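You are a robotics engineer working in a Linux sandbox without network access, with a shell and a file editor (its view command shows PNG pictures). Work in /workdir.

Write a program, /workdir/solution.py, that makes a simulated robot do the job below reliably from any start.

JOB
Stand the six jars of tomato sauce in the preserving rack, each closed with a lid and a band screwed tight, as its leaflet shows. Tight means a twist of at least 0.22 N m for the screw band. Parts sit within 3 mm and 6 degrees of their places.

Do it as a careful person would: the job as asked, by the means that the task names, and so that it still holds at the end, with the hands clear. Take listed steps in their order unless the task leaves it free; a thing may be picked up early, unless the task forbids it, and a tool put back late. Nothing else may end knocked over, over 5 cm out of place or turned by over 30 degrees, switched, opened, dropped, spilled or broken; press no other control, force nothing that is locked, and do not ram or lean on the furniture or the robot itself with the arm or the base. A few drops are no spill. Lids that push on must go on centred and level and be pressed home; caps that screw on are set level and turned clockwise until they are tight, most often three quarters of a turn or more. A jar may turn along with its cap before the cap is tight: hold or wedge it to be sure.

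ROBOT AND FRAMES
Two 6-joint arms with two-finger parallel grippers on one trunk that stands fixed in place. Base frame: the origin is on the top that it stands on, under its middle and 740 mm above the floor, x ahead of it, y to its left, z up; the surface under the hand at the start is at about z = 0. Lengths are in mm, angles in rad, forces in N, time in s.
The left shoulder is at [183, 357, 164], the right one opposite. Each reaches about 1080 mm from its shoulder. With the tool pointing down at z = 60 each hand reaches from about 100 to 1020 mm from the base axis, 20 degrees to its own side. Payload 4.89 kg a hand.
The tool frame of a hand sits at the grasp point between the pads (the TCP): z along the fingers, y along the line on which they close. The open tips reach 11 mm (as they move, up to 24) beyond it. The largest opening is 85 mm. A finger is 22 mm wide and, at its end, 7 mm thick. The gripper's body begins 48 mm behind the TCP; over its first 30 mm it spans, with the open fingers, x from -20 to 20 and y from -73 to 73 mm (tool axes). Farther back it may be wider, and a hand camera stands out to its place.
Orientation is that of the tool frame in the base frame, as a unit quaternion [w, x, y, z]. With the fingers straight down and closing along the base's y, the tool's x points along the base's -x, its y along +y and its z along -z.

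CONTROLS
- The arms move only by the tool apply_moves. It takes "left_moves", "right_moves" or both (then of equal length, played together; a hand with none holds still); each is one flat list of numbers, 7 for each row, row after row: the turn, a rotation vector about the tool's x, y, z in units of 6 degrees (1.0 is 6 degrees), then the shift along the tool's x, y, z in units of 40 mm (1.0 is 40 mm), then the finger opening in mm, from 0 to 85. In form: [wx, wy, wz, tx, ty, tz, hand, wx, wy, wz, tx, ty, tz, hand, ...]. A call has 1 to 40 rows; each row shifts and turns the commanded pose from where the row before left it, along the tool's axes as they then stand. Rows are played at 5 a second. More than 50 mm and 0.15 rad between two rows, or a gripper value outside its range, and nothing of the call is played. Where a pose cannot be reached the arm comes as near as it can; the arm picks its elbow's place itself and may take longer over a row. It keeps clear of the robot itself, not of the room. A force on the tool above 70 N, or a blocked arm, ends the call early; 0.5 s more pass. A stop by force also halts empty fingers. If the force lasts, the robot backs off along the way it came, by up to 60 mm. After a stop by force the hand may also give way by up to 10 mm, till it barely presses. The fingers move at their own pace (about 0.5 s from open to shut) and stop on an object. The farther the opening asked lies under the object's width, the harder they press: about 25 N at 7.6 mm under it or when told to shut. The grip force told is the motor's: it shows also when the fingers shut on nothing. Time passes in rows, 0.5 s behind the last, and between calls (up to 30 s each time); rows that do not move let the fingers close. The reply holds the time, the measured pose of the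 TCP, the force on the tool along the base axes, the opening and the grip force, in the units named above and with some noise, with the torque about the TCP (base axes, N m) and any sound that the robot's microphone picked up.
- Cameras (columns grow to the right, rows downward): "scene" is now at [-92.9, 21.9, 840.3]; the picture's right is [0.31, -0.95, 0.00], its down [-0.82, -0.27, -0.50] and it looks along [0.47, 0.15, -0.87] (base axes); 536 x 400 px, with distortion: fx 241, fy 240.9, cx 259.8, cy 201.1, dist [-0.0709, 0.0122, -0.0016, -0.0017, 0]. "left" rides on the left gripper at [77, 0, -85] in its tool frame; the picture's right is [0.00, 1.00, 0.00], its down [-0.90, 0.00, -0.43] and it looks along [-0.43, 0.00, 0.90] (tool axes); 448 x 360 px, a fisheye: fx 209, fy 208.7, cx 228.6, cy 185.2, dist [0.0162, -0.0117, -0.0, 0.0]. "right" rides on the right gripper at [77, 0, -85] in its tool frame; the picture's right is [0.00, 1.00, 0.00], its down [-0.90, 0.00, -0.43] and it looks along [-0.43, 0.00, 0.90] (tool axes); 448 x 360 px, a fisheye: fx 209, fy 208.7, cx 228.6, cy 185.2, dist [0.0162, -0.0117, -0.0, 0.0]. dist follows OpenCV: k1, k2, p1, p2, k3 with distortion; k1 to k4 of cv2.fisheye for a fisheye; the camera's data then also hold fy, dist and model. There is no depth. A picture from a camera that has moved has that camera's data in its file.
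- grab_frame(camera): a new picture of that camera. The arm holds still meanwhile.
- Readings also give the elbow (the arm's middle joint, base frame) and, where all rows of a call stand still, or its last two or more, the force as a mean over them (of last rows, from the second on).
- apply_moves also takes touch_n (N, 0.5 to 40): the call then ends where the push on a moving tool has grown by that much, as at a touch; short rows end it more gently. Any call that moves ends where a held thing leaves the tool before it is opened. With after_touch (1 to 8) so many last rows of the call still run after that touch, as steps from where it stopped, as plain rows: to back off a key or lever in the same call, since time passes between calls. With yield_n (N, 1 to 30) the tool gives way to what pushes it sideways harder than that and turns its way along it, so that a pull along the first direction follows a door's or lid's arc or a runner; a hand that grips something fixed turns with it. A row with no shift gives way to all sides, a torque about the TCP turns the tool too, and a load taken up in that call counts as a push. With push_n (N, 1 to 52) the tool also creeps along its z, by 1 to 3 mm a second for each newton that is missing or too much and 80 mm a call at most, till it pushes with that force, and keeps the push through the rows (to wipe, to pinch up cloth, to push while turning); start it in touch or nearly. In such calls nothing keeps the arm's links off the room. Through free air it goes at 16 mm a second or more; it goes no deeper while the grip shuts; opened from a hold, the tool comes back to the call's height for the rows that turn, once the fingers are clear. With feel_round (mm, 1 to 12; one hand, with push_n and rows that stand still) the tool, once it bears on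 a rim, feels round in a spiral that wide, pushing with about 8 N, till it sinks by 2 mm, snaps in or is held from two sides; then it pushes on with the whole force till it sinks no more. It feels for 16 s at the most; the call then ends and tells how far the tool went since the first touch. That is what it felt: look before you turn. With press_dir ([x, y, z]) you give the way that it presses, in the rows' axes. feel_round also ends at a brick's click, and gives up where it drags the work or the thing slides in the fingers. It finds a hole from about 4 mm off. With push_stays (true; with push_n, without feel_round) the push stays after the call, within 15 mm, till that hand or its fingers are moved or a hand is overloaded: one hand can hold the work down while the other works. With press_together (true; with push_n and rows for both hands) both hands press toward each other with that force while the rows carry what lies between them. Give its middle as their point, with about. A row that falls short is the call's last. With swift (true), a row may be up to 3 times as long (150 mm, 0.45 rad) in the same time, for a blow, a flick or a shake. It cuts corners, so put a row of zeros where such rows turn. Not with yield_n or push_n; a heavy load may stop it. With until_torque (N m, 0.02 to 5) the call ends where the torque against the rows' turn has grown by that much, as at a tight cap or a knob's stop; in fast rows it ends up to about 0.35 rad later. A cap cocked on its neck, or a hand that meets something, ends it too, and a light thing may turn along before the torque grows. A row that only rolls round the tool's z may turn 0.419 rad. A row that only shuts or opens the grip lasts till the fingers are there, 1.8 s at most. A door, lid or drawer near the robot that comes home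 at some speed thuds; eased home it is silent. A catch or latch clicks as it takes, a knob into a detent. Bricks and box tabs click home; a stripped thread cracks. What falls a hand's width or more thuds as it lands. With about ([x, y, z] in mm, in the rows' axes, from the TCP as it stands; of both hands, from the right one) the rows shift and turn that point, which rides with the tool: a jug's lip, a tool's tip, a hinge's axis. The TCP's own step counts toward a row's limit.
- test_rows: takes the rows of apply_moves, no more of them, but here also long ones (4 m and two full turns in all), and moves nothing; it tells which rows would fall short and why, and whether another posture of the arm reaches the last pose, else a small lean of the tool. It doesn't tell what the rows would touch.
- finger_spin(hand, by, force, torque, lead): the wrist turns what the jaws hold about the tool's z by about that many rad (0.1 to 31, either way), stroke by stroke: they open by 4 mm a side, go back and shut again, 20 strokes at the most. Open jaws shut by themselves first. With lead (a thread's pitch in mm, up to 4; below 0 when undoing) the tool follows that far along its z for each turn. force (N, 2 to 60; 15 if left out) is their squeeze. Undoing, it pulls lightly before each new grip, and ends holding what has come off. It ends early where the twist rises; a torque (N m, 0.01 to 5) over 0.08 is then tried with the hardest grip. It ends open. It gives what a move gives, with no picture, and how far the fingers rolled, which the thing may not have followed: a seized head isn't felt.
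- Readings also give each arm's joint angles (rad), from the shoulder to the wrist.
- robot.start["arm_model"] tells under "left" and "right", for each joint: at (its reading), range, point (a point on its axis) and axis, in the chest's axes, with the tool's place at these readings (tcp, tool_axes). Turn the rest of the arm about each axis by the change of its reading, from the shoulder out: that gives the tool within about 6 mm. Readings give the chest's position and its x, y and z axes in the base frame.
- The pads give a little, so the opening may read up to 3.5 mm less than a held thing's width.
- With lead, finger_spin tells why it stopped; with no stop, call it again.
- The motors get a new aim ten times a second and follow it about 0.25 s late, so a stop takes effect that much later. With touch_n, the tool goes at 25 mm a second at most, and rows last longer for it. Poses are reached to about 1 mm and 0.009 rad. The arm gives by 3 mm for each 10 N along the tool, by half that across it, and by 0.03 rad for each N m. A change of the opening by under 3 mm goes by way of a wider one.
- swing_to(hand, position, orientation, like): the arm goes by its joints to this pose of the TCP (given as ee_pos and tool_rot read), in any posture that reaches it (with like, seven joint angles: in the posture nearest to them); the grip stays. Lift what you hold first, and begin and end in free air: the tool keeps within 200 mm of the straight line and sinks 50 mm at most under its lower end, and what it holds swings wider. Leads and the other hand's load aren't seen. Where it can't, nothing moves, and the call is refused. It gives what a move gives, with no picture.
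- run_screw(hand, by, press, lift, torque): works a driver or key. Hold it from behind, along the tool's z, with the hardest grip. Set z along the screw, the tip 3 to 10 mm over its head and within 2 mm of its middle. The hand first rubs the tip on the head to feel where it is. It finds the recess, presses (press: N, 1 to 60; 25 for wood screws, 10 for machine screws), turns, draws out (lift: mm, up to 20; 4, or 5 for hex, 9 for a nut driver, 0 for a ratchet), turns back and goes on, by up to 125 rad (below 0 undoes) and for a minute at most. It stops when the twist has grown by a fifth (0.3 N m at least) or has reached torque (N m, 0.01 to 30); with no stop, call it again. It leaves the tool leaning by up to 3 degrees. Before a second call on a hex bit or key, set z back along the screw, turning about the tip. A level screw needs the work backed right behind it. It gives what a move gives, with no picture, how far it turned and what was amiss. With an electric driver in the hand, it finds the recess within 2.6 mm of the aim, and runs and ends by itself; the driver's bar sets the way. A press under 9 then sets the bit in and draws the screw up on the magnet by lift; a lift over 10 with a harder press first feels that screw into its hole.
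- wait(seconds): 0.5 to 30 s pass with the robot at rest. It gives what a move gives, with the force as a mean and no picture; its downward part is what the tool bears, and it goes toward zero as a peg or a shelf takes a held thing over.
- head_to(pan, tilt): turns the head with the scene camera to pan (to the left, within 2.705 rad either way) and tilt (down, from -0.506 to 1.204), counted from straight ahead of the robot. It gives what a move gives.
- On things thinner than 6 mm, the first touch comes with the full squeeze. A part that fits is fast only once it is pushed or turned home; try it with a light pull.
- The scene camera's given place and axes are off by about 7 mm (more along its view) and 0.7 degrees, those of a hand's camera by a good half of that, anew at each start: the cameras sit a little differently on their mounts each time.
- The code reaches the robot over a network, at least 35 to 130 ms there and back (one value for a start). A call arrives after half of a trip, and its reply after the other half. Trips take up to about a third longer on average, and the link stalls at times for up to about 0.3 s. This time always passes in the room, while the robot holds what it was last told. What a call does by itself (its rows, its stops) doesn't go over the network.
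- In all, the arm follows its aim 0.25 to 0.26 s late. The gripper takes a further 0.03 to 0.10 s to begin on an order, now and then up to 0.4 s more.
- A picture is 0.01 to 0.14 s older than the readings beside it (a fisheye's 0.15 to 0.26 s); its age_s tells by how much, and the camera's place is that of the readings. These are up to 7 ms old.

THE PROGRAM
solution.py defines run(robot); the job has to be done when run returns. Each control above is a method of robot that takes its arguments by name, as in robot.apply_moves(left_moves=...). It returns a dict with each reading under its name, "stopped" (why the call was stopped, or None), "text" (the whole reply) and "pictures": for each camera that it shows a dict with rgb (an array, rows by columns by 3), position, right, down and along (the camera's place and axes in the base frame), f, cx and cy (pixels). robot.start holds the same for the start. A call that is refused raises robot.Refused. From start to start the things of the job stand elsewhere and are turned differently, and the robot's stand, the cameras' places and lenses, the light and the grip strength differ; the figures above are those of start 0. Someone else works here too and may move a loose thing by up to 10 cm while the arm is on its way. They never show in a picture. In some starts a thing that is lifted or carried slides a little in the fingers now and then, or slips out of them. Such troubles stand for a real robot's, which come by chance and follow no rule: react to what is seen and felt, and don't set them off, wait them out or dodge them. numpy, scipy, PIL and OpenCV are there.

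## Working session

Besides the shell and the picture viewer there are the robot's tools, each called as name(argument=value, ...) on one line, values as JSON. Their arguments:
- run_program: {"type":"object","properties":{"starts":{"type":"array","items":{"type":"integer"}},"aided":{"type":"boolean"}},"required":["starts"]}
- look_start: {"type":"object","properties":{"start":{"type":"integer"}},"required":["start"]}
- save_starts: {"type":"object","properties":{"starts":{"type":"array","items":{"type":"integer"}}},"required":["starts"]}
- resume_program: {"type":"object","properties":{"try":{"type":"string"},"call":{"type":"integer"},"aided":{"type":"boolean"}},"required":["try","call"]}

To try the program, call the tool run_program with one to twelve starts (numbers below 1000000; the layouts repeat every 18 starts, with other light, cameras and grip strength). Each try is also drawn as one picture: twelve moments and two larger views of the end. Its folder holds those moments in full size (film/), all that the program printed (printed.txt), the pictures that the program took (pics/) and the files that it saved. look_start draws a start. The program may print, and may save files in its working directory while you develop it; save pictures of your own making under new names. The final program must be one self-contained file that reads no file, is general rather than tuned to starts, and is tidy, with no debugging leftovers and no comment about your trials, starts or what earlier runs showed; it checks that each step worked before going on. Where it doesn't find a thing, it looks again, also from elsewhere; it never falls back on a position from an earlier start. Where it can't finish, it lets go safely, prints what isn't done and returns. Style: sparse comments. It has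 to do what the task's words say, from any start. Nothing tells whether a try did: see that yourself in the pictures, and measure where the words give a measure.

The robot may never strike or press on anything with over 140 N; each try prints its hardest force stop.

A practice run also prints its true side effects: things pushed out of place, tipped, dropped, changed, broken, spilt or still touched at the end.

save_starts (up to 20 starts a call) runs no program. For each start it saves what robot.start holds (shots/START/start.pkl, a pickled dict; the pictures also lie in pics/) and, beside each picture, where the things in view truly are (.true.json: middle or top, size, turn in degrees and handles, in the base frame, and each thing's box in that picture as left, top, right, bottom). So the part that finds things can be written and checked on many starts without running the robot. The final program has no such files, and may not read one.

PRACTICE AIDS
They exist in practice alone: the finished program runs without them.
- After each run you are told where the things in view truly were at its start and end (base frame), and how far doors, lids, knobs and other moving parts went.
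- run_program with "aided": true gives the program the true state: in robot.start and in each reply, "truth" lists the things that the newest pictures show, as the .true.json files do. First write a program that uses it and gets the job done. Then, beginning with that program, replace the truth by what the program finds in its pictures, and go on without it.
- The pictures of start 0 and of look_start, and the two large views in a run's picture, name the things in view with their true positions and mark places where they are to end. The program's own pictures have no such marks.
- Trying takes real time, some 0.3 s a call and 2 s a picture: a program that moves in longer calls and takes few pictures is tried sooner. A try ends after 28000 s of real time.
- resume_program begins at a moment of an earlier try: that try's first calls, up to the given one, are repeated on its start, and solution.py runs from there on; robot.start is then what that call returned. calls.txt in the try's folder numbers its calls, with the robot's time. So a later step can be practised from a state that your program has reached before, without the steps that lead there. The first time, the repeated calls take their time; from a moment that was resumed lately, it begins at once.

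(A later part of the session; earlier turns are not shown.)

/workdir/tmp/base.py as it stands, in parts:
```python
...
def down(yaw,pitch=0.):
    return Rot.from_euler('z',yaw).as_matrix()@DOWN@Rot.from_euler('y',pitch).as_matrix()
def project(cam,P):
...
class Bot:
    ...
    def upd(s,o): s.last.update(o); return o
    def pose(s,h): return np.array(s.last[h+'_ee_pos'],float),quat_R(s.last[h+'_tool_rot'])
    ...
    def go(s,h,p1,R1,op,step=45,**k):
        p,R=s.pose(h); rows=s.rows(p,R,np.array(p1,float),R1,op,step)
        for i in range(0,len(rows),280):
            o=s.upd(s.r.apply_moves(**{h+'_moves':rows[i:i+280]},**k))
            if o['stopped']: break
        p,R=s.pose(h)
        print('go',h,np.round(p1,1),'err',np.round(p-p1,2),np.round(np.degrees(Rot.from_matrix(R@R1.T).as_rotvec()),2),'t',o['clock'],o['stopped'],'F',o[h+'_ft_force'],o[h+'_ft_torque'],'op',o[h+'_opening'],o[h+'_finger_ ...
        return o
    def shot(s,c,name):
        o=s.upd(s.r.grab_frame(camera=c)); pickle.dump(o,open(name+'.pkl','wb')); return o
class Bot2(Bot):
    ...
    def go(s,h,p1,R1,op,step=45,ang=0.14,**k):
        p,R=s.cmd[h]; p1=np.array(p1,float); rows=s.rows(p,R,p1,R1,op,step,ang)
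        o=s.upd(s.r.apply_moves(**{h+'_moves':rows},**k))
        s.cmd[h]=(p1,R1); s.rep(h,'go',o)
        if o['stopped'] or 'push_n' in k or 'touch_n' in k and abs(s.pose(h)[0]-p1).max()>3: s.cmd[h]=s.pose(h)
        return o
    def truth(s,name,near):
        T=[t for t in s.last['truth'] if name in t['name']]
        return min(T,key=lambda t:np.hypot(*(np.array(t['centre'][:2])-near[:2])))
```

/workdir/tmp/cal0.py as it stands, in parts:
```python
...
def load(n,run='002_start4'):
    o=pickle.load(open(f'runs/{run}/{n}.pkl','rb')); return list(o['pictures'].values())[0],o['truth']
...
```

resume_program(try="006_start4", call=92, aided=true)

```text
start 4: the program ran to its end; ended at 149 s after 28 calls; force stops 0; side effects: cn jar1 is still touched; cn band2 is still touched; cn lid5 is still touched; picture: runs/007_start4/film.png
truly, at the start (base frame, mm): preserving rack middle [272.0, 79.0, 52.0], turned -95.0 degrees; sauce jar middle [216.0, 250.0, 35.0], turned -67.0 degrees; jar lid middle [469.0, -209.0, 8.0], turned -90.0 degrees; sauce jar middle [346.0, 256.0, 35.0], turned -59.0 degrees; jar lid middle [233.0, -76.0, 8.0], turned -55.0 degrees; sauce jar middle [428.0, 223.0, 35.0], turned 3.0 degrees; jar lid middle [308.0, -74.0, 8.0], turned 108.0 degrees; sauce jar middle [310.0, 386.0, 35.0], turned -173.0 degrees; jar lid middle [127.0, -200.0, 8.0], turned 149.0 degrees; sauce jar middle [504.0, 383.0, 35.0], turned 103.0 degrees; jar lid middle [296.0, -270.0, 8.0], turned 111.0 degrees; sauce jar middle [422.0, 338.0, 35.0], turned -77.0 degrees; jar lid middle [420.0, -91.0, 8.0], turned 154.0 degrees; screw band middle [213.0, 434.0, 11.0], turned 104.0 degrees; screw band middle [106.0, 278.0, 11.0],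 turned 102.0 degrees; screw band middle [340.0, 510.0, 11.0], turned -39.0 degrees
truly, at the end (base frame, mm): preserving rack middle [274.0, 78.0, 52.0], turned -95.0 degrees; sauce jar middle [217.0, 117.0, 39.0], turned -102.0 degrees; jar lid middle [469.0, -209.0, 8.0], turned -90.0 degrees; sauce jar middle [214.0, 48.0, 39.0], turned -137.0 degrees; jar lid middle [233.0, -76.0, 8.0], turned -55.0 degrees; sauce jar middle [428.0, 223.0, 35.0], turned 3.0 degrees; jar lid middle [216.0, 117.0, 76.0], turned 74.0 degrees; sauce jar middle [310.0, 386.0, 35.0], turned -173.0 degrees; jar lid middle [127.0, -200.0, 8.0], turned 149.0 degrees; sauce jar middle [504.0, 383.0, 35.0], turned 103.0 degrees; jar lid middle [296.0, -270.0, 8.0], turned 111.0 degrees; sauce jar middle [422.0, 338.0, 35.0], turned -77.0 degrees; jar lid middle [215.0, 47.0, 75.0], turned 75.0 degrees; screw band middle [213.0, 434.0, 11.0], turned 104.0 degrees; screw band middle [106.0, 278.0, 11.0], turned 102.0 degrees; screw band middle [214.0, 48.0, 74.0], turned -120.0 degrees
```

```bash
cd /workdir; cut -c1-400 runs/007*/log.txt
```

```text
{'push_n': 5, 'until_torque': 0.25} [212.3, 49.4, 95.2] [-1.7, 2.3, 5.1] [0.01, 0.02, 0.03] 51.6 0.681  75.0 12.0 -39.0 rel 51.0 -95.0 []
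{'push_n': 5, 'until_torque': 0.25} [212.2, 49.5, 94.9] [-0.5, 1.0, 5.8] [0.01, 0.02, 0.04] 51.6 0.363  75.0 -6.0 -39.0 rel 33.0 -95.0 []
{'push_n': 5, 'until_torque': 0.25} [212.5, 49.6, 94.6] [-2.3, 1.2, 3.6] [0.06, 0.04, 0.0] 51.6 0.047  75.0 -24.0 -47.0 rel 23.0 -95.0 []
{'push_n': 5, 'until_torque': 0.25} [212.4, 49.6, 94.5] [-1.2, 2.1, 5.7] [0.0, 0.03, 0.05] 51.6 -0.265  74.0 -42.0 -65.0 rel 23.0 -95.0 []
{'push_n': 12, 'until_torque': 0.25} [212.5, 49.3, 94.3] [-1.2, 2.7, 11.5] [0.04, 0.07, 0.07] 51.6 -0.576  74.0 -60.0 -81.0 rel 21.0 -95.0 []
{} [212.4, 49.4, 94.4] [-0.2, 0.5, 0.3] [-0.01, -0.01, 0.01] 51.6 -0.576  75.0 -60.0 -81.0 rel 21.0 -95.0 []
{} [212.4, 49.4, 94.3] [0.5, -0.5, 0.0] [-0.02, -0.02, -0.02] 57.5 -0.576  74.0 -60.0 -81.0 rel 21.0 -95.0 []
{} [212.3, 49.6, 119.8] [0.9, -0.2, -0.5] [0.02, 0.0, -0.04] 57.5 -0.576  74.0 -60.0 -81.0 rel 21.0 -95.0 []
{} [212.4, 49.7, 120.2] [0.1, -1.0, -0.8] [0.01, -0.01, 0.0] 36.4 2.691  74.0 -60.0 -81.0 rel 21.0 -95.0 []
{'touch_n': 5} [213.0, 48.9, 107.9] [0.3, -0.1, 1.1] [-0.05, -0.01, 0.01] 36.4 2.686 and): the force on the tool changed by as much as was as 74.0 -60.0 -81.0 rel 21.0 -95.0 []
{'push_n': 15} [213.1, 48.2, 107.6] [-1.0, 0.1, 13.3] [0.01, 0.06, 0.0] 36.8 2.684  74.0 -60.0 -81.0 rel 21.0 -95.0 []
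{'push_n': 15, 'until_torque': 0.1} [213.2, 48.3, 107.9] [-0.6, -0.8, 2.6] [-0.01, 0.03, 0.02] 36.0 2.637 and): the torque grew by the amount asked; the commanded 74.0 -64.0 -86.0 rel 22.0 -95.0 []
{'push_n': 15} [213.7, 48.4, 107.3] [-1.9, 3.1, 17.0] [0.11, 0.11, -0.01] 36.9 2.635  74.0 -64.0 -86.0 rel 22.0 -95.0 []
{'push_n': 15, 'until_torque': 0.25} [213.6, 48.1, 107.4] [0.1, -0.7, 15.8] [0.06, 0.06, 0.1] 36.8 2.325  74.0 -82.0 -103.0 rel 21.0 -95.0 []
{'push_n': 30} [214.0, 47.7, 107.5] [-1.3, 4.0, 29.5] [0.2, 0.14, 0.01] 36.8 2.321  74.0 -82.0 -103.0 rel 21.0 -95.0 []
{'push_n': 30, 'until_torque': 0.15} [214.8, 47.6, 108.0] [0.3, 0.2, 4.4] [0.05, -0.04, 0.03] 35.4 2.299 and): the torque grew by the amount asked; the commanded 74.0 -85.0 -105.0 rel 20.0 -95.0 []
{'push_n': 30} [215.1, 46.9, 107.3] [-2.1, 4.8, 29.0] [0.17, 0.32, -0.06] 36.8 2.293  74.0 -85.0 -105.0 rel 20.0 -95.0 []
{'push_n': 30, 'until_torque': 0.25} [214.8, 46.6, 107.3] [-3.7, 1.4, 29.2] [0.17, 0.26, 0.19] 36.8 1.983  74.0 -102.0 -121.0 rel 19.0 -95.0 []
{'push_n': 50} [215.5, 46.3, 106.9] [-4.8, 4.1, 48.1] [0.4, 0.61, 0.02] 38.5 1.977  74.0 -102.0 -121.0 rel 19.0 -95.0 []
{'push_n': 50, 'until_torque': 0.2} [215.6, 45.9, 108.0] [-0.3, 0.1, 7.6] [-0.03, -0.07, 0.07] 35.4 1.974 and): the torque grew by the amount asked; the commanded 74.0 -104.0 -123.0 rel 19.0 -95.0 []
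{'push_n': 50} [216.9, 44.8, 106.8] [-2.6, 4.2, 49.0] [0.43, 0.58, 0.0] 38.7 1.969  74.0 -104.0 -123.0 rel 19.0 -95.0 []
{'push_n': 50, 'until_torque': 0.25} [217.1, 44.7, 107.6] [-0.3, -0.1, 9.3] [0.02, -0.03, -0.03] 35.4 1.955 and): the torque grew by the amount asked; the commanded 74.0 -106.0 -125.0 rel 19.0 -95.0 []
{'push_n': 50} [218.3, 43.8, 106.6] [-2.6, 5.4, 50.9] [0.43, 0.51, -0.03] 38.7 1.953  74.0 -106.0 -125.0 rel 19.0 -95.0 []
{'push_n': 50, 'until_torque': 0.3} [217.3, 43.5, 106.8] [-0.1, 0.4, -0.7] [0.0, 0.0, 0.02] 42.7 1.887 and): the torque grew by the amount asked; the commanded 74.0 -108.0 -126.0 rel 18.0 -95.0 []
{'push_n': 50} [217.8, 42.1, 105.0] [-6.0, 7.7, 49.4] [0.49, 1.06, -0.09] 38.9 1.878  74.0 -107.0 -125.0 rel 18.0 -95.0 []
{'push_n': 50, 'until_torque': 0.35} [219.1, 40.8, 95.0] [0.2, -1.3, 1.8] [-0.03, 0.03, 0.03] 38.6 1.571 and): the held thing left the tool; the commanded pose i 74.0 -102.0 -120.0 rel 18.0 -95.0 []
{'push_n': 50} [218.5, 40.5, 68.6] [-1.7, 4.0, 28.3] [0.53, 0.44, -0.06] 47.0 1.573  74.0 -105.0 -124.0 rel 19.0 -95.0 []
{'push_n': 50, 'until_torque': 0.5} [217.0, 36.9, 63.1] [-7.7, 9.1, 21.5] [0.49, 0.06, 0.12] 51.0 1.312 and): the torque grew by the amount asked; the commanded 74.0 -120.0 -137.0 rel 17.0 -95.0 []
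```

```bash
cd /workdir; cat tmp/base.py > solution.py; cat >> solution.py <<'E'
import builtins
LOG=open('log.txt','w')
def print(*a): builtins.print(*a,file=LOG,flush=True)
def run(robot):
    b=Bot2(robot); h='left'; c=np.array([212,49.])
    def mv(rows,**k):
        o=b.upd(robot.apply_moves(left_moves=rows,**k))
        B,J=b.truth('band',c),b.truth('sauce',c)
        print(k,o['left_ee_pos'],o['left_ft_force'],o['left_ft_torque'],o['right_ft_torque'][2],o['left_opening'],round(np.degrees(o['left_joint angles'][-1]),1),(o['stopped'] or '')[29:50],B['centre'],B['yaw'],J['yaw'],'rel',(B['yaw']-J['yaw']+180)%360-180,b.truth('rack',c)['yaw'],[k for k in o if k not in robot.start and 'mean' not in k and 'stopped' not in k])
    mv([0,0,2,0,0,0,0]*7,push_n=5)
    mv([0,0,0,0,0,-2/40,0,0,0,0,0,0,0,57,0,0,0,0,0,-25/40,57])
    mv([0,0,-3.9,0,0,0,28]*6)
    mv([0,0,0,0,0,20/40,28],touch_n=5)
    mv([0,0,0,0,0,4/40,28]*4); mv([0,0,0,0,0,0,28]*2)
    f=b.last['left_ft_force'][2]; mv([0,0,0,0,0,(58-f)*0.3/40,28])
    for i in range(8): mv([0,0,.25,0,0,0,28]*2)
    mv([0,0,.5,0,0,0,28]*4)
    mv([0,0,.5,0,0,0,28]*4,until_torque=0.05)
    mv([0,0,0,0,0,-10/40,28]*4)
    b.cmd[h]=b.pose(h); c=np.array(b.truth('band',c)['centre'][:2]); R=down(0.5)
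    b.go(h,[*c,140],R,58); b.go(h,[*c,96],R,58); b.go(h,[*c,96],R,0); b.go(h,[*c,200],R,0); b.go(h,[330,120,300],down(0),0); c=np.array([330,120])
    b.go('right',[420,-200,330],down(0),85); R=down(np.pi/2,-1.5)
    b.go('right',[330,-40,260],R,85); b.go('right',[330,40,235],R,85); b.shot('right','t'); b.go('right',[330,110,235],R,85); b.go('right',[330,110,235],R,0)
    for i in range(14): mv([0,0,1/6,0,0,0,0])
    for t in(.3,.4,.5): 
        mv([0,0,-1/6,0,0,0,0]); mv([0,0,1/6,0,0,0,0]*8,until_torque=t)
E
```

```text
(no output)
```

resume_program(try="006_start4", call=92, aided=true)

```text
start 4: the program ran to its end; ended at 161 s after 49 calls; force stops 0; side effects: cn band2 is still touched; picture: runs/008_start4/film.png
truly, at the start (base frame, mm): preserving rack middle [272.0, 79.0, 52.0], turned -95.0 degrees; sauce jar middle [216.0, 250.0, 35.0], turned -67.0 degrees; jar lid middle [469.0, -209.0, 8.0], turned -90.0 degrees; sauce jar middle [346.0, 256.0, 35.0], turned -59.0 degrees; jar lid middle [233.0, -76.0, 8.0], turned -55.0 degrees; sauce jar middle [428.0, 223.0, 35.0], turned 3.0 degrees; jar lid middle [308.0, -74.0, 8.0], turned 108.0 degrees; sauce jar middle [310.0, 386.0, 35.0], turned -173.0 degrees; jar lid middle [127.0, -200.0, 8.0], turned 149.0 degrees; sauce jar middle [504.0, 383.0, 35.0], turned 103.0 degrees; jar lid middle [296.0, -270.0, 8.0], turned 111.0 degrees; sauce jar middle [422.0, 338.0, 35.0], turned -77.0 degrees; jar lid middle [420.0, -91.0, 8.0], turned 154.0 degrees; screw band middle [213.0, 434.0, 11.0], turned 104.0 degrees; screw band middle [106.0, 278.0, 11.0], turned 102.0 degrees; screw band middle [340.0, 510.0, 11.0], turned -39.0 degrees
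truly, at the end (base frame, mm): preserving rack middle [273.0, 79.0, 52.0], turned -95.0 degrees; sauce jar middle [216.0, 118.0, 39.0], turned -102.0 degrees; jar lid middle [469.0, -209.0, 8.0], turned -90.0 degrees; sauce jar middle [329.0, 120.0, 242.0], turned -171.0 degrees; jar lid middle [233.0, -76.0, 8.0], turned -55.0 degrees; sauce jar middle [428.0, 223.0, 35.0], turned 3.0 degrees; jar lid middle [215.0, 118.0, 76.0], turned 73.0 degrees; sauce jar middle [310.0, 386.0, 35.0], turned -173.0 degrees; jar lid middle [127.0, -200.0, 8.0], turned 149.0 degrees; sauce jar middle [504.0, 383.0, 35.0], turned 103.0 degrees; jar lid middle [296.0, -270.0, 8.0], turned 111.0 degrees; sauce jar middle [422.0, 338.0, 35.0], turned -77.0 degrees; jar lid middle [330.0, 119.0, 279.0], turned 42.0 degrees; screw band middle [213.0, 434.0, 11.0], turned 104.0 degrees; screw band middle [106.0, 278.0, 11.0], turned 102.0 degrees; screw band middle [329.0, 120.0, 278.0], turned -154.0 degrees
```

```bash
cd /workdir; cut -c1-250 runs/008*/log.txt | grep -v "^go.*None"
```

```text
{'push_n': 5} [212.5, 49.7, 94.7] [-0.9, 1.7, 5.7] [0.06, -0.02, 0.06] 0.01 51.6 -27.5  [213.0, 49.0, 74.0] -54.0 -77.0 rel 23.0 -95.0 []
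{} [212.7, 48.9, 119.8] [-0.5, -0.4, 0.2] [0.0, -0.01, 0.04] 0.02 57.8 -27.5  [212.0, 50.0, 75.0] -54.0 -77.0 rel 23.0 -95.0 []
{} [212.8, 48.9, 120.3] [-0.5, -0.7, -1.4] [0.03, -0.02, -0.01] 0.0 27.7 113.5  [212.0, 50.0, 75.0] -54.0 -77.0 rel 23.0 -95.0 []
{'touch_n': 5} [212.7, 48.5, 108.8] [0.5, -0.8, 0.3] [0.01, -0.04, 0.0] 0.01 27.7 113.2  the force on the too [212.0, 50.0, 75.0] -54.0 -77.0 rel 23.0 -95.0 []
{} [213.6, 48.2, 108.0] [-3.2, 6.5, 42.8] [0.35, 0.33, 0.02] -0.02 29.7 113.2  [212.0, 49.0, 74.0] -54.0 -77.0 rel 23.0 -95.0 []
{} [213.8, 48.0, 108.0] [-2.4, 4.3, 41.9] [0.32, 0.39, 0.02] -0.01 29.7 113.1  [212.0, 49.0, 74.0] -54.0 -77.0 rel 23.0 -95.0 []
{} [214.5, 47.6, 107.9] [-4.5, 8.1, 53.0] [0.45, 0.46, -0.02] 0.0 30.2 113.0  [212.0, 49.0, 74.0] -54.0 -77.0 rel 23.0 -95.0 []
{} [214.3, 47.7, 107.9] [-4.4, 4.8, 52.3] [0.33, 0.5, 0.17] 0.02 30.2 110.5  [213.0, 49.0, 74.0] -57.0 -77.0 rel 20.0 -95.0 []
{} [214.3, 47.6, 107.9] [-4.2, 4.0, 54.0] [0.37, 0.53, 0.2] 0.0 30.2 107.6  [213.0, 49.0, 74.0] -60.0 -78.0 rel 18.0 -95.0 []
{} [214.3, 47.5, 107.9] [-5.2, 3.6, 51.8] [0.36, 0.54, 0.31] 0.01 30.2 104.7  [213.0, 49.0, 74.0] -62.0 -80.0 rel 18.0 -95.0 []
{} [214.1, 47.3, 107.9] [-4.2, 4.5, 55.0] [0.47, 0.45, 0.32] 0.03 30.2 101.8  [213.0, 49.0, 74.0] -65.0 -83.0 rel 18.0 -95.0 []
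{} [213.5, 47.2, 107.8] [-3.3, 4.2, 52.7] [0.55, 0.46, 0.27] -0.04 29.6 98.7  [212.0, 49.0, 74.0] -68.0 -86.0 rel 18.0 -95.0 []
{} [213.6, 47.0, 107.8] [-7.2, 3.5, 52.8] [0.54, 0.56, 0.31] -0.01 29.9 95.8  [213.0, 49.0, 74.0] -71.0 -88.0 rel 17.0 -95.0 []
{} [213.5, 47.5, 107.8] [-6.2, 2.1, 53.8] [0.48, 0.47, 0.24] 0.05 29.4 92.6  [213.0, 49.0, 74.0] -74.0 -91.0 rel 17.0 -95.0 []
{} [213.7, 47.2, 107.7] [-6.7, 3.1, 52.4] [0.45, 0.47, 0.28] 0.01 29.9 90.0  [213.0, 49.0, 74.0] -76.0 -94.0 rel 18.0 -95.0 []
{} [213.4, 47.4, 107.8] [-6.8, 3.1, 53.2] [0.55, 0.43, 0.3] 0.0 29.9 78.1  [213.0, 50.0, 74.0] -88.0 -105.0 rel 17.0 -95.0 []
{'until_torque': 0.05} [213.5, 47.2, 108.7] [-1.3, 0.2, 5.7] [-0.03, 0.0, 0.01] 0.01 27.2 78.0  the torque grew by t [213.0, 50.0, 74.0] -90.0 -107.0 rel 17.0 -95.0 []
{} [213.7, 47.4, 148.1] [1.3, 0.6, -0.8] [-0.01, -0.04, 0.0] 0.04 27.8 77.9  [213.0, 50.0, 74.0] -90.0 -107.0 rel 17.0 -95.0 []
{} [331.6, 119.7, 300.4] [-0.9, -0.1, -2.1] [-0.01, 0.0, -0.01] 0.01 51.3 27.7  [331.0, 120.0, 279.0] -119.0 -136.0 rel 17.0 -95.0 []
{} [331.0, 119.5, 299.8] [-0.2, 1.1, -2.5] [0.01, 0.04, -0.01] 0.01 51.3 26.7  [330.0, 120.0, 278.0] -120.0 -137.0 rel 17.0 -95.0 []
{} [331.1, 119.5, 300.0] [-0.2, 0.0, -3.7] [0.0, 0.03, -0.02] 0.0 51.3 25.7  [330.0, 120.0, 279.0] -121.0 -138.0 rel 17.0 -95.0 []
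{} [331.1, 119.6, 299.4] [-0.2, 0.2, -3.4] [0.01, 0.0, -0.01] 0.03 51.3 24.7  [330.0, 120.0, 278.0] -122.0 -139.0 rel 17.0 -95.0 []
{} [331.1, 119.6, 299.7] [-0.6, 0.6, -2.5] [-0.01, 0.0, 0.03] 0.05 51.3 23.7  [330.0, 120.0, 278.0] -123.0 -140.0 rel 17.0 -95.0 []
{} [331.2, 119.5, 300.1] [-0.2, 0.2, -2.2] [-0.01, 0.01, 0.0] 0.01 51.3 22.7  [330.0, 120.0, 278.0] -124.0 -141.0 rel 17.0 -95.0 []
{} [330.0, 119.3, 300.2] [-0.7, 0.4, -3.2] [-0.01, 0.01, 0.0] -0.02 51.3 21.8  [329.0, 119.0, 279.0] -125.0 -142.0 rel 17.0 -95.0 []
{} [330.1, 119.2, 299.2] [1.3, -0.7, -2.9] [0.01, 0.01, -0.03] 0.01 51.3 20.8  [329.0, 119.0, 278.0] -126.0 -143.0 rel 17.0 -95.0 []
{} [330.1, 119.2, 299.6] [0.8, 0.8, -2.0] [0.0, -0.01, 0.01] 0.04 51.3 20.0  [329.0, 119.0, 278.0] -127.0 -144.0 rel 17.0 -95.0 []
{} [330.1, 119.2, 299.1] [-0.1, -0.3, -3.2] [-0.01, -0.01, -0.01] -0.01 51.3 18.9  [329.0, 119.0, 278.0] -128.0 -145.0 rel 17.0 -95.0 []
{} [330.1, 119.2, 299.0] [-0.1, -0.4, -1.3] [-0.01, 0.0, 0.0] -0.01 51.3 17.9  [329.0, 119.0, 278.0] -129.0 -146.0 rel 17.0 -95.0 []
{} [330.0, 119.3, 299.3] [0.0, -0.5, -3.3] [-0.03, -0.04, 0.03] -0.01 51.3 17.0  [329.0, 120.0, 278.0] -130.0 -147.0 rel 17.0 -95.0 []
{} [330.0, 119.3, 299.6] [0.0, -1.0, -3.2] [0.03, 0.01, -0.02] 0.01 51.3 15.6  [329.0, 120.0, 278.0] -132.0 -149.0 rel 17.0 -95.0 []
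{} [330.0, 119.2, 299.5] [0.3, 0.2, -1.8] [0.01, -0.02, -0.02] -0.01 51.3 14.8  [329.0, 120.0, 278.0] -132.0 -149.0 rel 17.0 -95.0 []
{} [329.9, 119.4, 300.1] [1.1, 0.3, -3.0] [0.04, 0.02, -0.01] -0.01 51.3 15.8  [329.0, 120.0, 278.0] -131.0 -148.0 rel 17.0 -95.0 []
{'until_torque': 0.3} [329.9, 119.4, 299.6] [-0.5, 0.0, -2.5] [-0.01, -0.02, -0.01] -0.01 51.3 8.0  [329.0, 120.0, 278.0] -139.0 -156.0 rel 17.0 -95.0 []
{} [329.9, 119.4, 299.8] [0.1, 0.6, -2.2] [0.01, -0.02, 0.01] -0.03 51.3 8.5  [329.0, 120.0, 278.0] -139.0 -156.0 rel 17.0 -95.0 []
{'until_torque': 0.4} [329.9, 119.4, 299.8] [0.0, -0.8, -2.3] [-0.03, 0.01, -0.02] 0.02 51.3 0.9  [329.0, 120.0, 278.0] -146.0 -163.0 rel 17.0 -95.0 []
{} [330.8, 119.5, 299.8] [-0.1, 0.2, -2.7] [0.0, -0.04, 0.03] -0.01 51.3 1.6  [330.0, 120.0, 278.0] -146.0 -163.0 rel 17.0 -95.0 []
{'until_torque': 0.5} [329.7, 119.2, 299.1] [-0.2, 0.5, -1.5] [-0.02, -0.03, 0.0] -0.01 51.3 -6.3  [329.0, 120.0, 278.0] -154.0 -171.0 rel 17.0 -95.0 []
```

```bash
cd /workdir; grep "^go right" runs/008*/log.txt | cut -c1-420; grep -n "grab" runs/008*/calls.txt | tail -1
```

```text
go right [ 420.3 -199.7  328.9] err [ 0.3  0.3 -1.1] [-0.3 -0.1  0. ] t 134.1 None F [0.1, -0.4, -0.3] [0.03, -0.02, 0.0] op 85.3 0.0 {}
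go right [329.6 -39.4 260.3] err [-0.4  0.6  0.3] [ 0.2  0.1 -0.1] t 137.7 None F [-0.4, -0.2, 0.5] [0.07, -0.02, 0.01] op 85.3 0.1 {}
go right [329.2 -35.9 258.9] err [ -0.8 -75.9  23.9] [-0.1  0.1  0.1] t 138.7 None F [-0.3, 0.1, 0.8] [0.0, -0.03, -0.01] op 85.3 0.1 {'right hand out of reach, approached as far as the arm can': "row 1 (row 1: the arm can't take that pose from this posture; short by 38.0 mm and 0.0 rad)"}
go right [329.2  34.9 258.9] err [ -0.8 -75.1  23.9] [-0.1  0.1 -0. ] t 140.1 None F [-0.3, -0.2, 0.0] [-0.03, 0.0, -0.03] op 85.3 0.0 {}
go right [329.3  34.8 259.3] err [ -0.7 -75.2  24.3] [ 0.1  0.2 -0.1] t 141.4 None F [0.0, 0.7, 0.5] [0.0, -0.02, 0.02] op 0.2 25.1 {}
119:119 138.7 s grab_frame
```

```bash
cd /workdir; sed -n 113,117p runs/008*/calls.txt; cat tmp/base.py > solution.py; cat >> solution.py <<'E'
import builtins
LOG=open('log.txt','w')
def print(*a): builtins.print(*a,file=LOG,flush=True)
def run(robot):
    b=Bot2(robot); h='left'; c=np.array([330,120])
    def mv(rows,**k):
        o=b.upd(robot.apply_moves(left_moves=rows,**k))
        B,J=b.truth('band',c),b.truth('sauce',c)
        print(k,o['left_ft_force'],o['left_ft_torque'][2],o['right_ft_torque'][2],round(np.degrees(o['left_joint angles'][-1]),1),(o['stopped'] or '')[29:50],B['yaw'],J['yaw'],'rel',(B['yaw']-J['yaw']+180)%360-180,[k for k in o if k not in robot.start and 'mean' not in k and 'stopped' not in k and 'allow' not in k])
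    b.go(h,[330,120,300],down(1.65),0)
    b.go('right',[420,-200,330],down(0),85); b.go('right',[330,-40,380],down(np.pi/2,-1.1),85); b.go('right',[330,10,290],down(np.pi/2,-1.1),85); R=down(np.pi/2,-1.5)
    b.go('right',[330,40,235],R,85); b.shot('right','t'); b.go('right',[330,110,235],R,85); b.go('right',[330,110,235],R,0)
    for i in range(14): mv([0,0,1/6,0,0,0,0])
    for t in(.3,.4,.5): 
        mv([0,0,-1/6,0,0,0,0]); mv([0,0,1/6,0,0,0,0]*8,until_torque=t)
E
```

```text
113 129.5 s apply_moves
114 130.7 s apply_moves
115 132.1 s apply_moves
116 134.1 s apply_moves
117 137.7 s apply_moves
```

resume_program(try="008_start4", call=115, aided=true)

```text
start 4: the program ran to its end; ended at 164 s after 28 calls; force stops 0; side effects: cn jar1 is still touched; cn band2 is still touched; picture: runs/009_start4/film.png
truly, at the start (base frame, mm): preserving rack middle [272.0, 79.0, 52.0], turned -95.0 degrees; sauce jar middle [216.0, 250.0, 35.0], turned -67.0 degrees; jar lid middle [469.0, -209.0, 8.0], turned -90.0 degrees; sauce jar middle [346.0, 256.0, 35.0], turned -59.0 degrees; jar lid middle [233.0, -76.0, 8.0], turned -55.0 degrees; sauce jar middle [428.0, 223.0, 35.0], turned 3.0 degrees; jar lid middle [308.0, -74.0, 8.0], turned 108.0 degrees; sauce jar middle [310.0, 386.0, 35.0], turned -173.0 degrees; jar lid middle [127.0, -200.0, 8.0], turned 149.0 degrees; sauce jar middle [504.0, 383.0, 35.0], turned 103.0 degrees; jar lid middle [296.0, -270.0, 8.0], turned 111.0 degrees; sauce jar middle [422.0, 338.0, 35.0], turned -77.0 degrees; jar lid middle [420.0, -91.0, 8.0], turned 154.0 degrees; screw band middle [213.0, 434.0, 11.0], turned 104.0 degrees; screw band middle [106.0, 278.0, 11.0], turned 102.0 degrees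; screw band middle [340.0, 510.0, 11.0], turned -39.0 degrees
truly, at the end (base frame, mm): preserving rack middle [273.0, 79.0, 52.0], turned -95.0 degrees; sauce jar middle [216.0, 118.0, 39.0], turned -102.0 degrees; jar lid middle [469.0, -209.0, 8.0], turned -90.0 degrees; sauce jar middle [330.0, 120.0, 243.0], turned -43.0 degrees; jar lid middle [233.0, -76.0, 8.0], turned -55.0 degrees; sauce jar middle [428.0, 223.0, 35.0], turned 3.0 degrees; jar lid middle [215.0, 118.0, 76.0], turned 73.0 degrees; sauce jar middle [310.0, 386.0, 35.0], turned -173.0 degrees; jar lid middle [127.0, -200.0, 8.0], turned 149.0 degrees; sauce jar middle [504.0, 383.0, 35.0], turned 103.0 degrees; jar lid middle [296.0, -270.0, 8.0], turned 111.0 degrees; sauce jar middle [422.0, 338.0, 35.0], turned -77.0 degrees; jar lid middle [329.0, 120.0, 279.0], turned 168.0 degrees; screw band middle [213.0, 434.0, 11.0], turned 104.0 degrees; screw band middle [106.0, 278.0, 11.0], turned 102.0 degrees; screw band middle [329.0, 119.0, 278.0], turned -30.0 degrees
```

```bash
cd /workdir; cut -c1-330 runs/009*/log.txt
```

```text
go left [328.  119.5 300. ] err [-2.  -0.5  0. ] [ 0.2  0.  -0.2] t 135.1 None F [-0.5, 0.7, -2.4] [-0.01, 0.0, 0.0] op 51.1 33.5 {}
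go right [ 418.9 -198.9  330.5] err [-1.1  1.1  0.5] [-0.3 -0.1  0. ] t 137.0 None F [-0.2, 0.2, -0.3] [-0.03, -0.01, -0.01] op 85.3 0.1 {}
go right [329.8 -40.3 379.5] err [-0.2 -0.3 -0.5] [ 0.2 -0.3 -0.3] t 140.4 None F [-0.1, 0.1, 0.7] [-0.05, -0.03, -0.01] op 85.3 0.0 {}
go right [329.3  11.1 289.3] err [-0.7  1.1 -0.7] [-0.1 -0.1 -0.2] t 141.5 None F [-0.5, 0.1, 1.0] [-0.02, 0.0, -0.01] op 85.3 0.1 {}
go right [329.5  40.7 234.7] err [-0.5  0.7 -0.3] [-0.3  0.1 -0. ] t 142.9 None F [0.3, -0.2, -0.7] [-0.02, -0.01, -0.04] op 85.3 0.1 {}
go right [330.1 110.  234.5] err [ 0.1  0.  -0.5] [-0.3  0.1  0.2] t 143.9 None F [-0.1, -0.7, -0.4] [-0.02, -0.03, 0.01] op 85.3 0.1 {}
go right [329.2 110.3 234.4] err [-0.8  0.3 -0.6] [-0.   0.1  0.2] t 145.6 None F [-2.3, -3.1, 0.3] [0.0, 0.04, -0.05] op 52.1 33.7 {'left_mean force': [1.84, 1.22, -2.19], 'right_mean force': [-1.86, -1.13, 0.16]}
{} [3.2, 1.4, -3.0] 0.17 -0.13 122.9  -25.0 -42.0 rel 17.0 []
{} [2.4, 0.3, -1.8] 0.37 -0.38 122.1  -26.0 -42.0 rel 16.0 []
{} [2.1, -1.0, -1.0] 0.49 -0.48 121.3  -26.0 -42.0 rel 16.0 []
{} [3.7, 0.3, -1.4] 0.6 -0.57 120.1  -27.0 -42.0 rel 15.0 []
{} [3.8, 0.5, -1.1] 0.63 -0.58 119.3  -28.0 -43.0 rel 15.0 []
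{} [3.9, 0.6, -2.4] 0.57 -0.57 118.2  -28.0 -42.0 rel 14.0 []
{} [2.7, 1.3, -1.3] 0.56 -0.5 117.4  -28.0 -42.0 rel 14.0 []
{} [2.9, 0.7, -1.4] 0.56 -0.51 116.2  -28.0 -42.0 rel 14.0 []
{} [4.6, 1.2, -0.9] 0.52 -0.46 115.2  -28.0 -42.0 rel 14.0 []
{} [3.3, 0.8, -1.9] 0.46 -0.46 114.0  -28.0 -42.0 rel 14.0 []
{} [4.6, 0.5, -0.3] 0.48 -0.42 113.0  -28.0 -42.0 rel 14.0 []
{} [4.7, 1.0, -0.4] 0.41 -0.42 112.1  -29.0 -42.0 rel 13.0 []
{} [4.1, 0.1, -1.7] 0.37 -0.36 110.8  -28.0 -42.0 rel 14.0 []
{} [3.9, 2.2, -0.9] 0.35 -0.28 110.1  -28.0 -42.0 rel 14.0 []
{} [4.1, 0.2, -0.6] -0.01 0.08 110.4  -28.0 -42.0 rel 14.0 []
{'until_torque': 0.3} [0.0, -0.4, -2.0] -0.12 0.12 109.3  the torque grew by t -28.0 -42.0 rel 14.0 []
{} [-0.2, 0.2, -2.3] -0.37 0.42 110.1  -28.0 -41.0 rel 13.0 []
{'until_torque': 0.4} [-0.3, 0.1, -1.0] 0.27 -0.28 102.5  -29.0 -43.0 rel 14.0 []
{} [-0.6, 0.4, -1.4] 0.01 0.01 103.1  -28.0 -42.0 rel 14.0 []
{'until_torque': 0.5} [0.4, -0.3, -3.7] 0.23 -0.2 99.7  the torque grew by t -30.0 -43.0 rel 13.0 []
```

```bash
cd /workdir; cat > tmp/col.py <<'E'
import sys,json; sys.path.insert(0,'tmp')
from base import *
def chroma(rgb):
    L=np.log(rgb.astype(np.float32)+6); return np.stack([L[...,1]-L[...,0],L[...,2]-L[...,1]],-1)
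def samp(p,P):
    uv=project(p,np.array(P,float).reshape(-1,3)); ok=(uv[:,0]>2)&(uv[:,1]>2)&(uv[:,0]<p['rgb'].shape[1]-3)&(uv[:,1]<p['rgb'].shape[0]-3)
    uv=np.round(uv[ok]).astype(int); return p['rgb'][uv[:,1],uv[:,0]]
ims=[]
for i in range(18):
    s=pickle.load(open(f'shots/{i}/start.pkl','rb'))
    out=[]
    for c in('scene','left','right'):
        p=s['pictures'][c]; T=json.load(open(f'shots/{i}/pics/000_{c}.true.json'))['things']
        X,Y=np.meshgrid(np.arange(0,480,10),np.arange(-300,500,10)); w=samp(p,np.stack([X,Y,0*X],-1)); w=w[w.max(1)>50]
        ch=chroma(w); m=np.median(ch[(ch[:,0]<-0.15)&(ch[:,1]<-0.15)],0)
        out.append(f"{c[0]} {np.median(w,0).astype(int)} {m[0]:.2f} {m[1]:.2f}")
        if i in(0,5,9,12) and c!='right':
            d=chroma(cv2.GaussianBlur(p['rgb'],(0,0),0.7))-m
            v=np.clip(np.stack([128-d[...,0]*200,128+0*d[...,0]+(d[...,0]-d[...,1])*100,128+d[...,1]*200],-1),0,255).astype(np.uint8)
            ims.append(cv2.resize(v,(480,380)))
    print(i,' | '.join(out))
cv2.imwrite('tmp/m1.png',np.vstack([np.hstack(ims[0::2]),np.hstack(ims[1::2])])[...,::-1])
E
python3 tmp/col.py
```

```text
0 s [147 105  67] -0.31 -0.43 | l [121  88  56] -0.30 -0.44 | r [138 106  70] -0.26 -0.42
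1 s [114  88  59] -0.26 -0.40 | l [107  82  54] -0.26 -0.42 | r [132  98  62] -0.28 -0.42
2 s [110  89  60] -0.24 -0.40 | l [122  90  58] -0.30 -0.42 | r [104  80  51] -0.28 -0.44
3 s [110  83  53] -0.31 -0.45 | l [129  95  57] -0.31 -0.49 | r [104  77  49] -0.28 -0.43
4 s [146 112  76] -0.29 -0.41 | l [178 114  67] -0.44 -0.50 | r [150 111  71] -0.28 -0.41
5 s [119  84  51] -0.36 -0.47 | l [115  85  53] -0.29 -0.46 | r [111  81  52] -0.29 -0.42
6 s [110  88  62] -0.27 -0.40 | l [127  96  64] -0.27 -0.39 | r [137 101  66] -0.29 -0.41
7 s [127  97  66] -0.27 -0.41 | l [139 107  68] -0.26 -0.43 | r [146 109  75] -0.28 -0.39
8 s [117  92  63] -0.28 -0.40 | l [121  88  56] -0.30 -0.41 | r [129  97  66] -0.26 -0.36
9 s [115  87  59] -0.29 -0.38 | l [141 103  71] -0.31 -0.36 | r [127  93  62] -0.29 -0.37
10 s [150 114  79] -0.29 -0.40 | l [166 121  77] -0.32 -0.42 | r [147 109  69] -0.28 -0.41
11 s [118  91  62] -0.27 -0.42 | l [120  89  55] -0.31 -0.46 | r [120  91  58] -0.26 -0.41
12 s [122  92  62] -0.31 -0.39 | l [130  94  61] -0.31 -0.41 | r [126  92  57] -0.29 -0.44
13 s [116  93  66] -0.23 -0.35 | l [144 112  76] -0.24 -0.37 | r [117  94  66] -0.20 -0.34
14 s [122  93  62] -0.27 -0.42 | l [112  86  57] -0.28 -0.40 | r [115  87  58] -0.27 -0.41
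15 s [124  96  64] -0.27 -0.41 | l [131  96  60] -0.30 -0.43 | r [134  97  62] -0.30 -0.43
16 s [130 102  72] -0.25 -0.37 | l [142 102  66] -0.31 -0.42 | r [116  88  59] -0.27 -0.40
17 s [133 105  76] -0.26 -0.37 | l [143 104  67] -0.32 -0.42 | r [131  94  61] -0.30 -0.39
```

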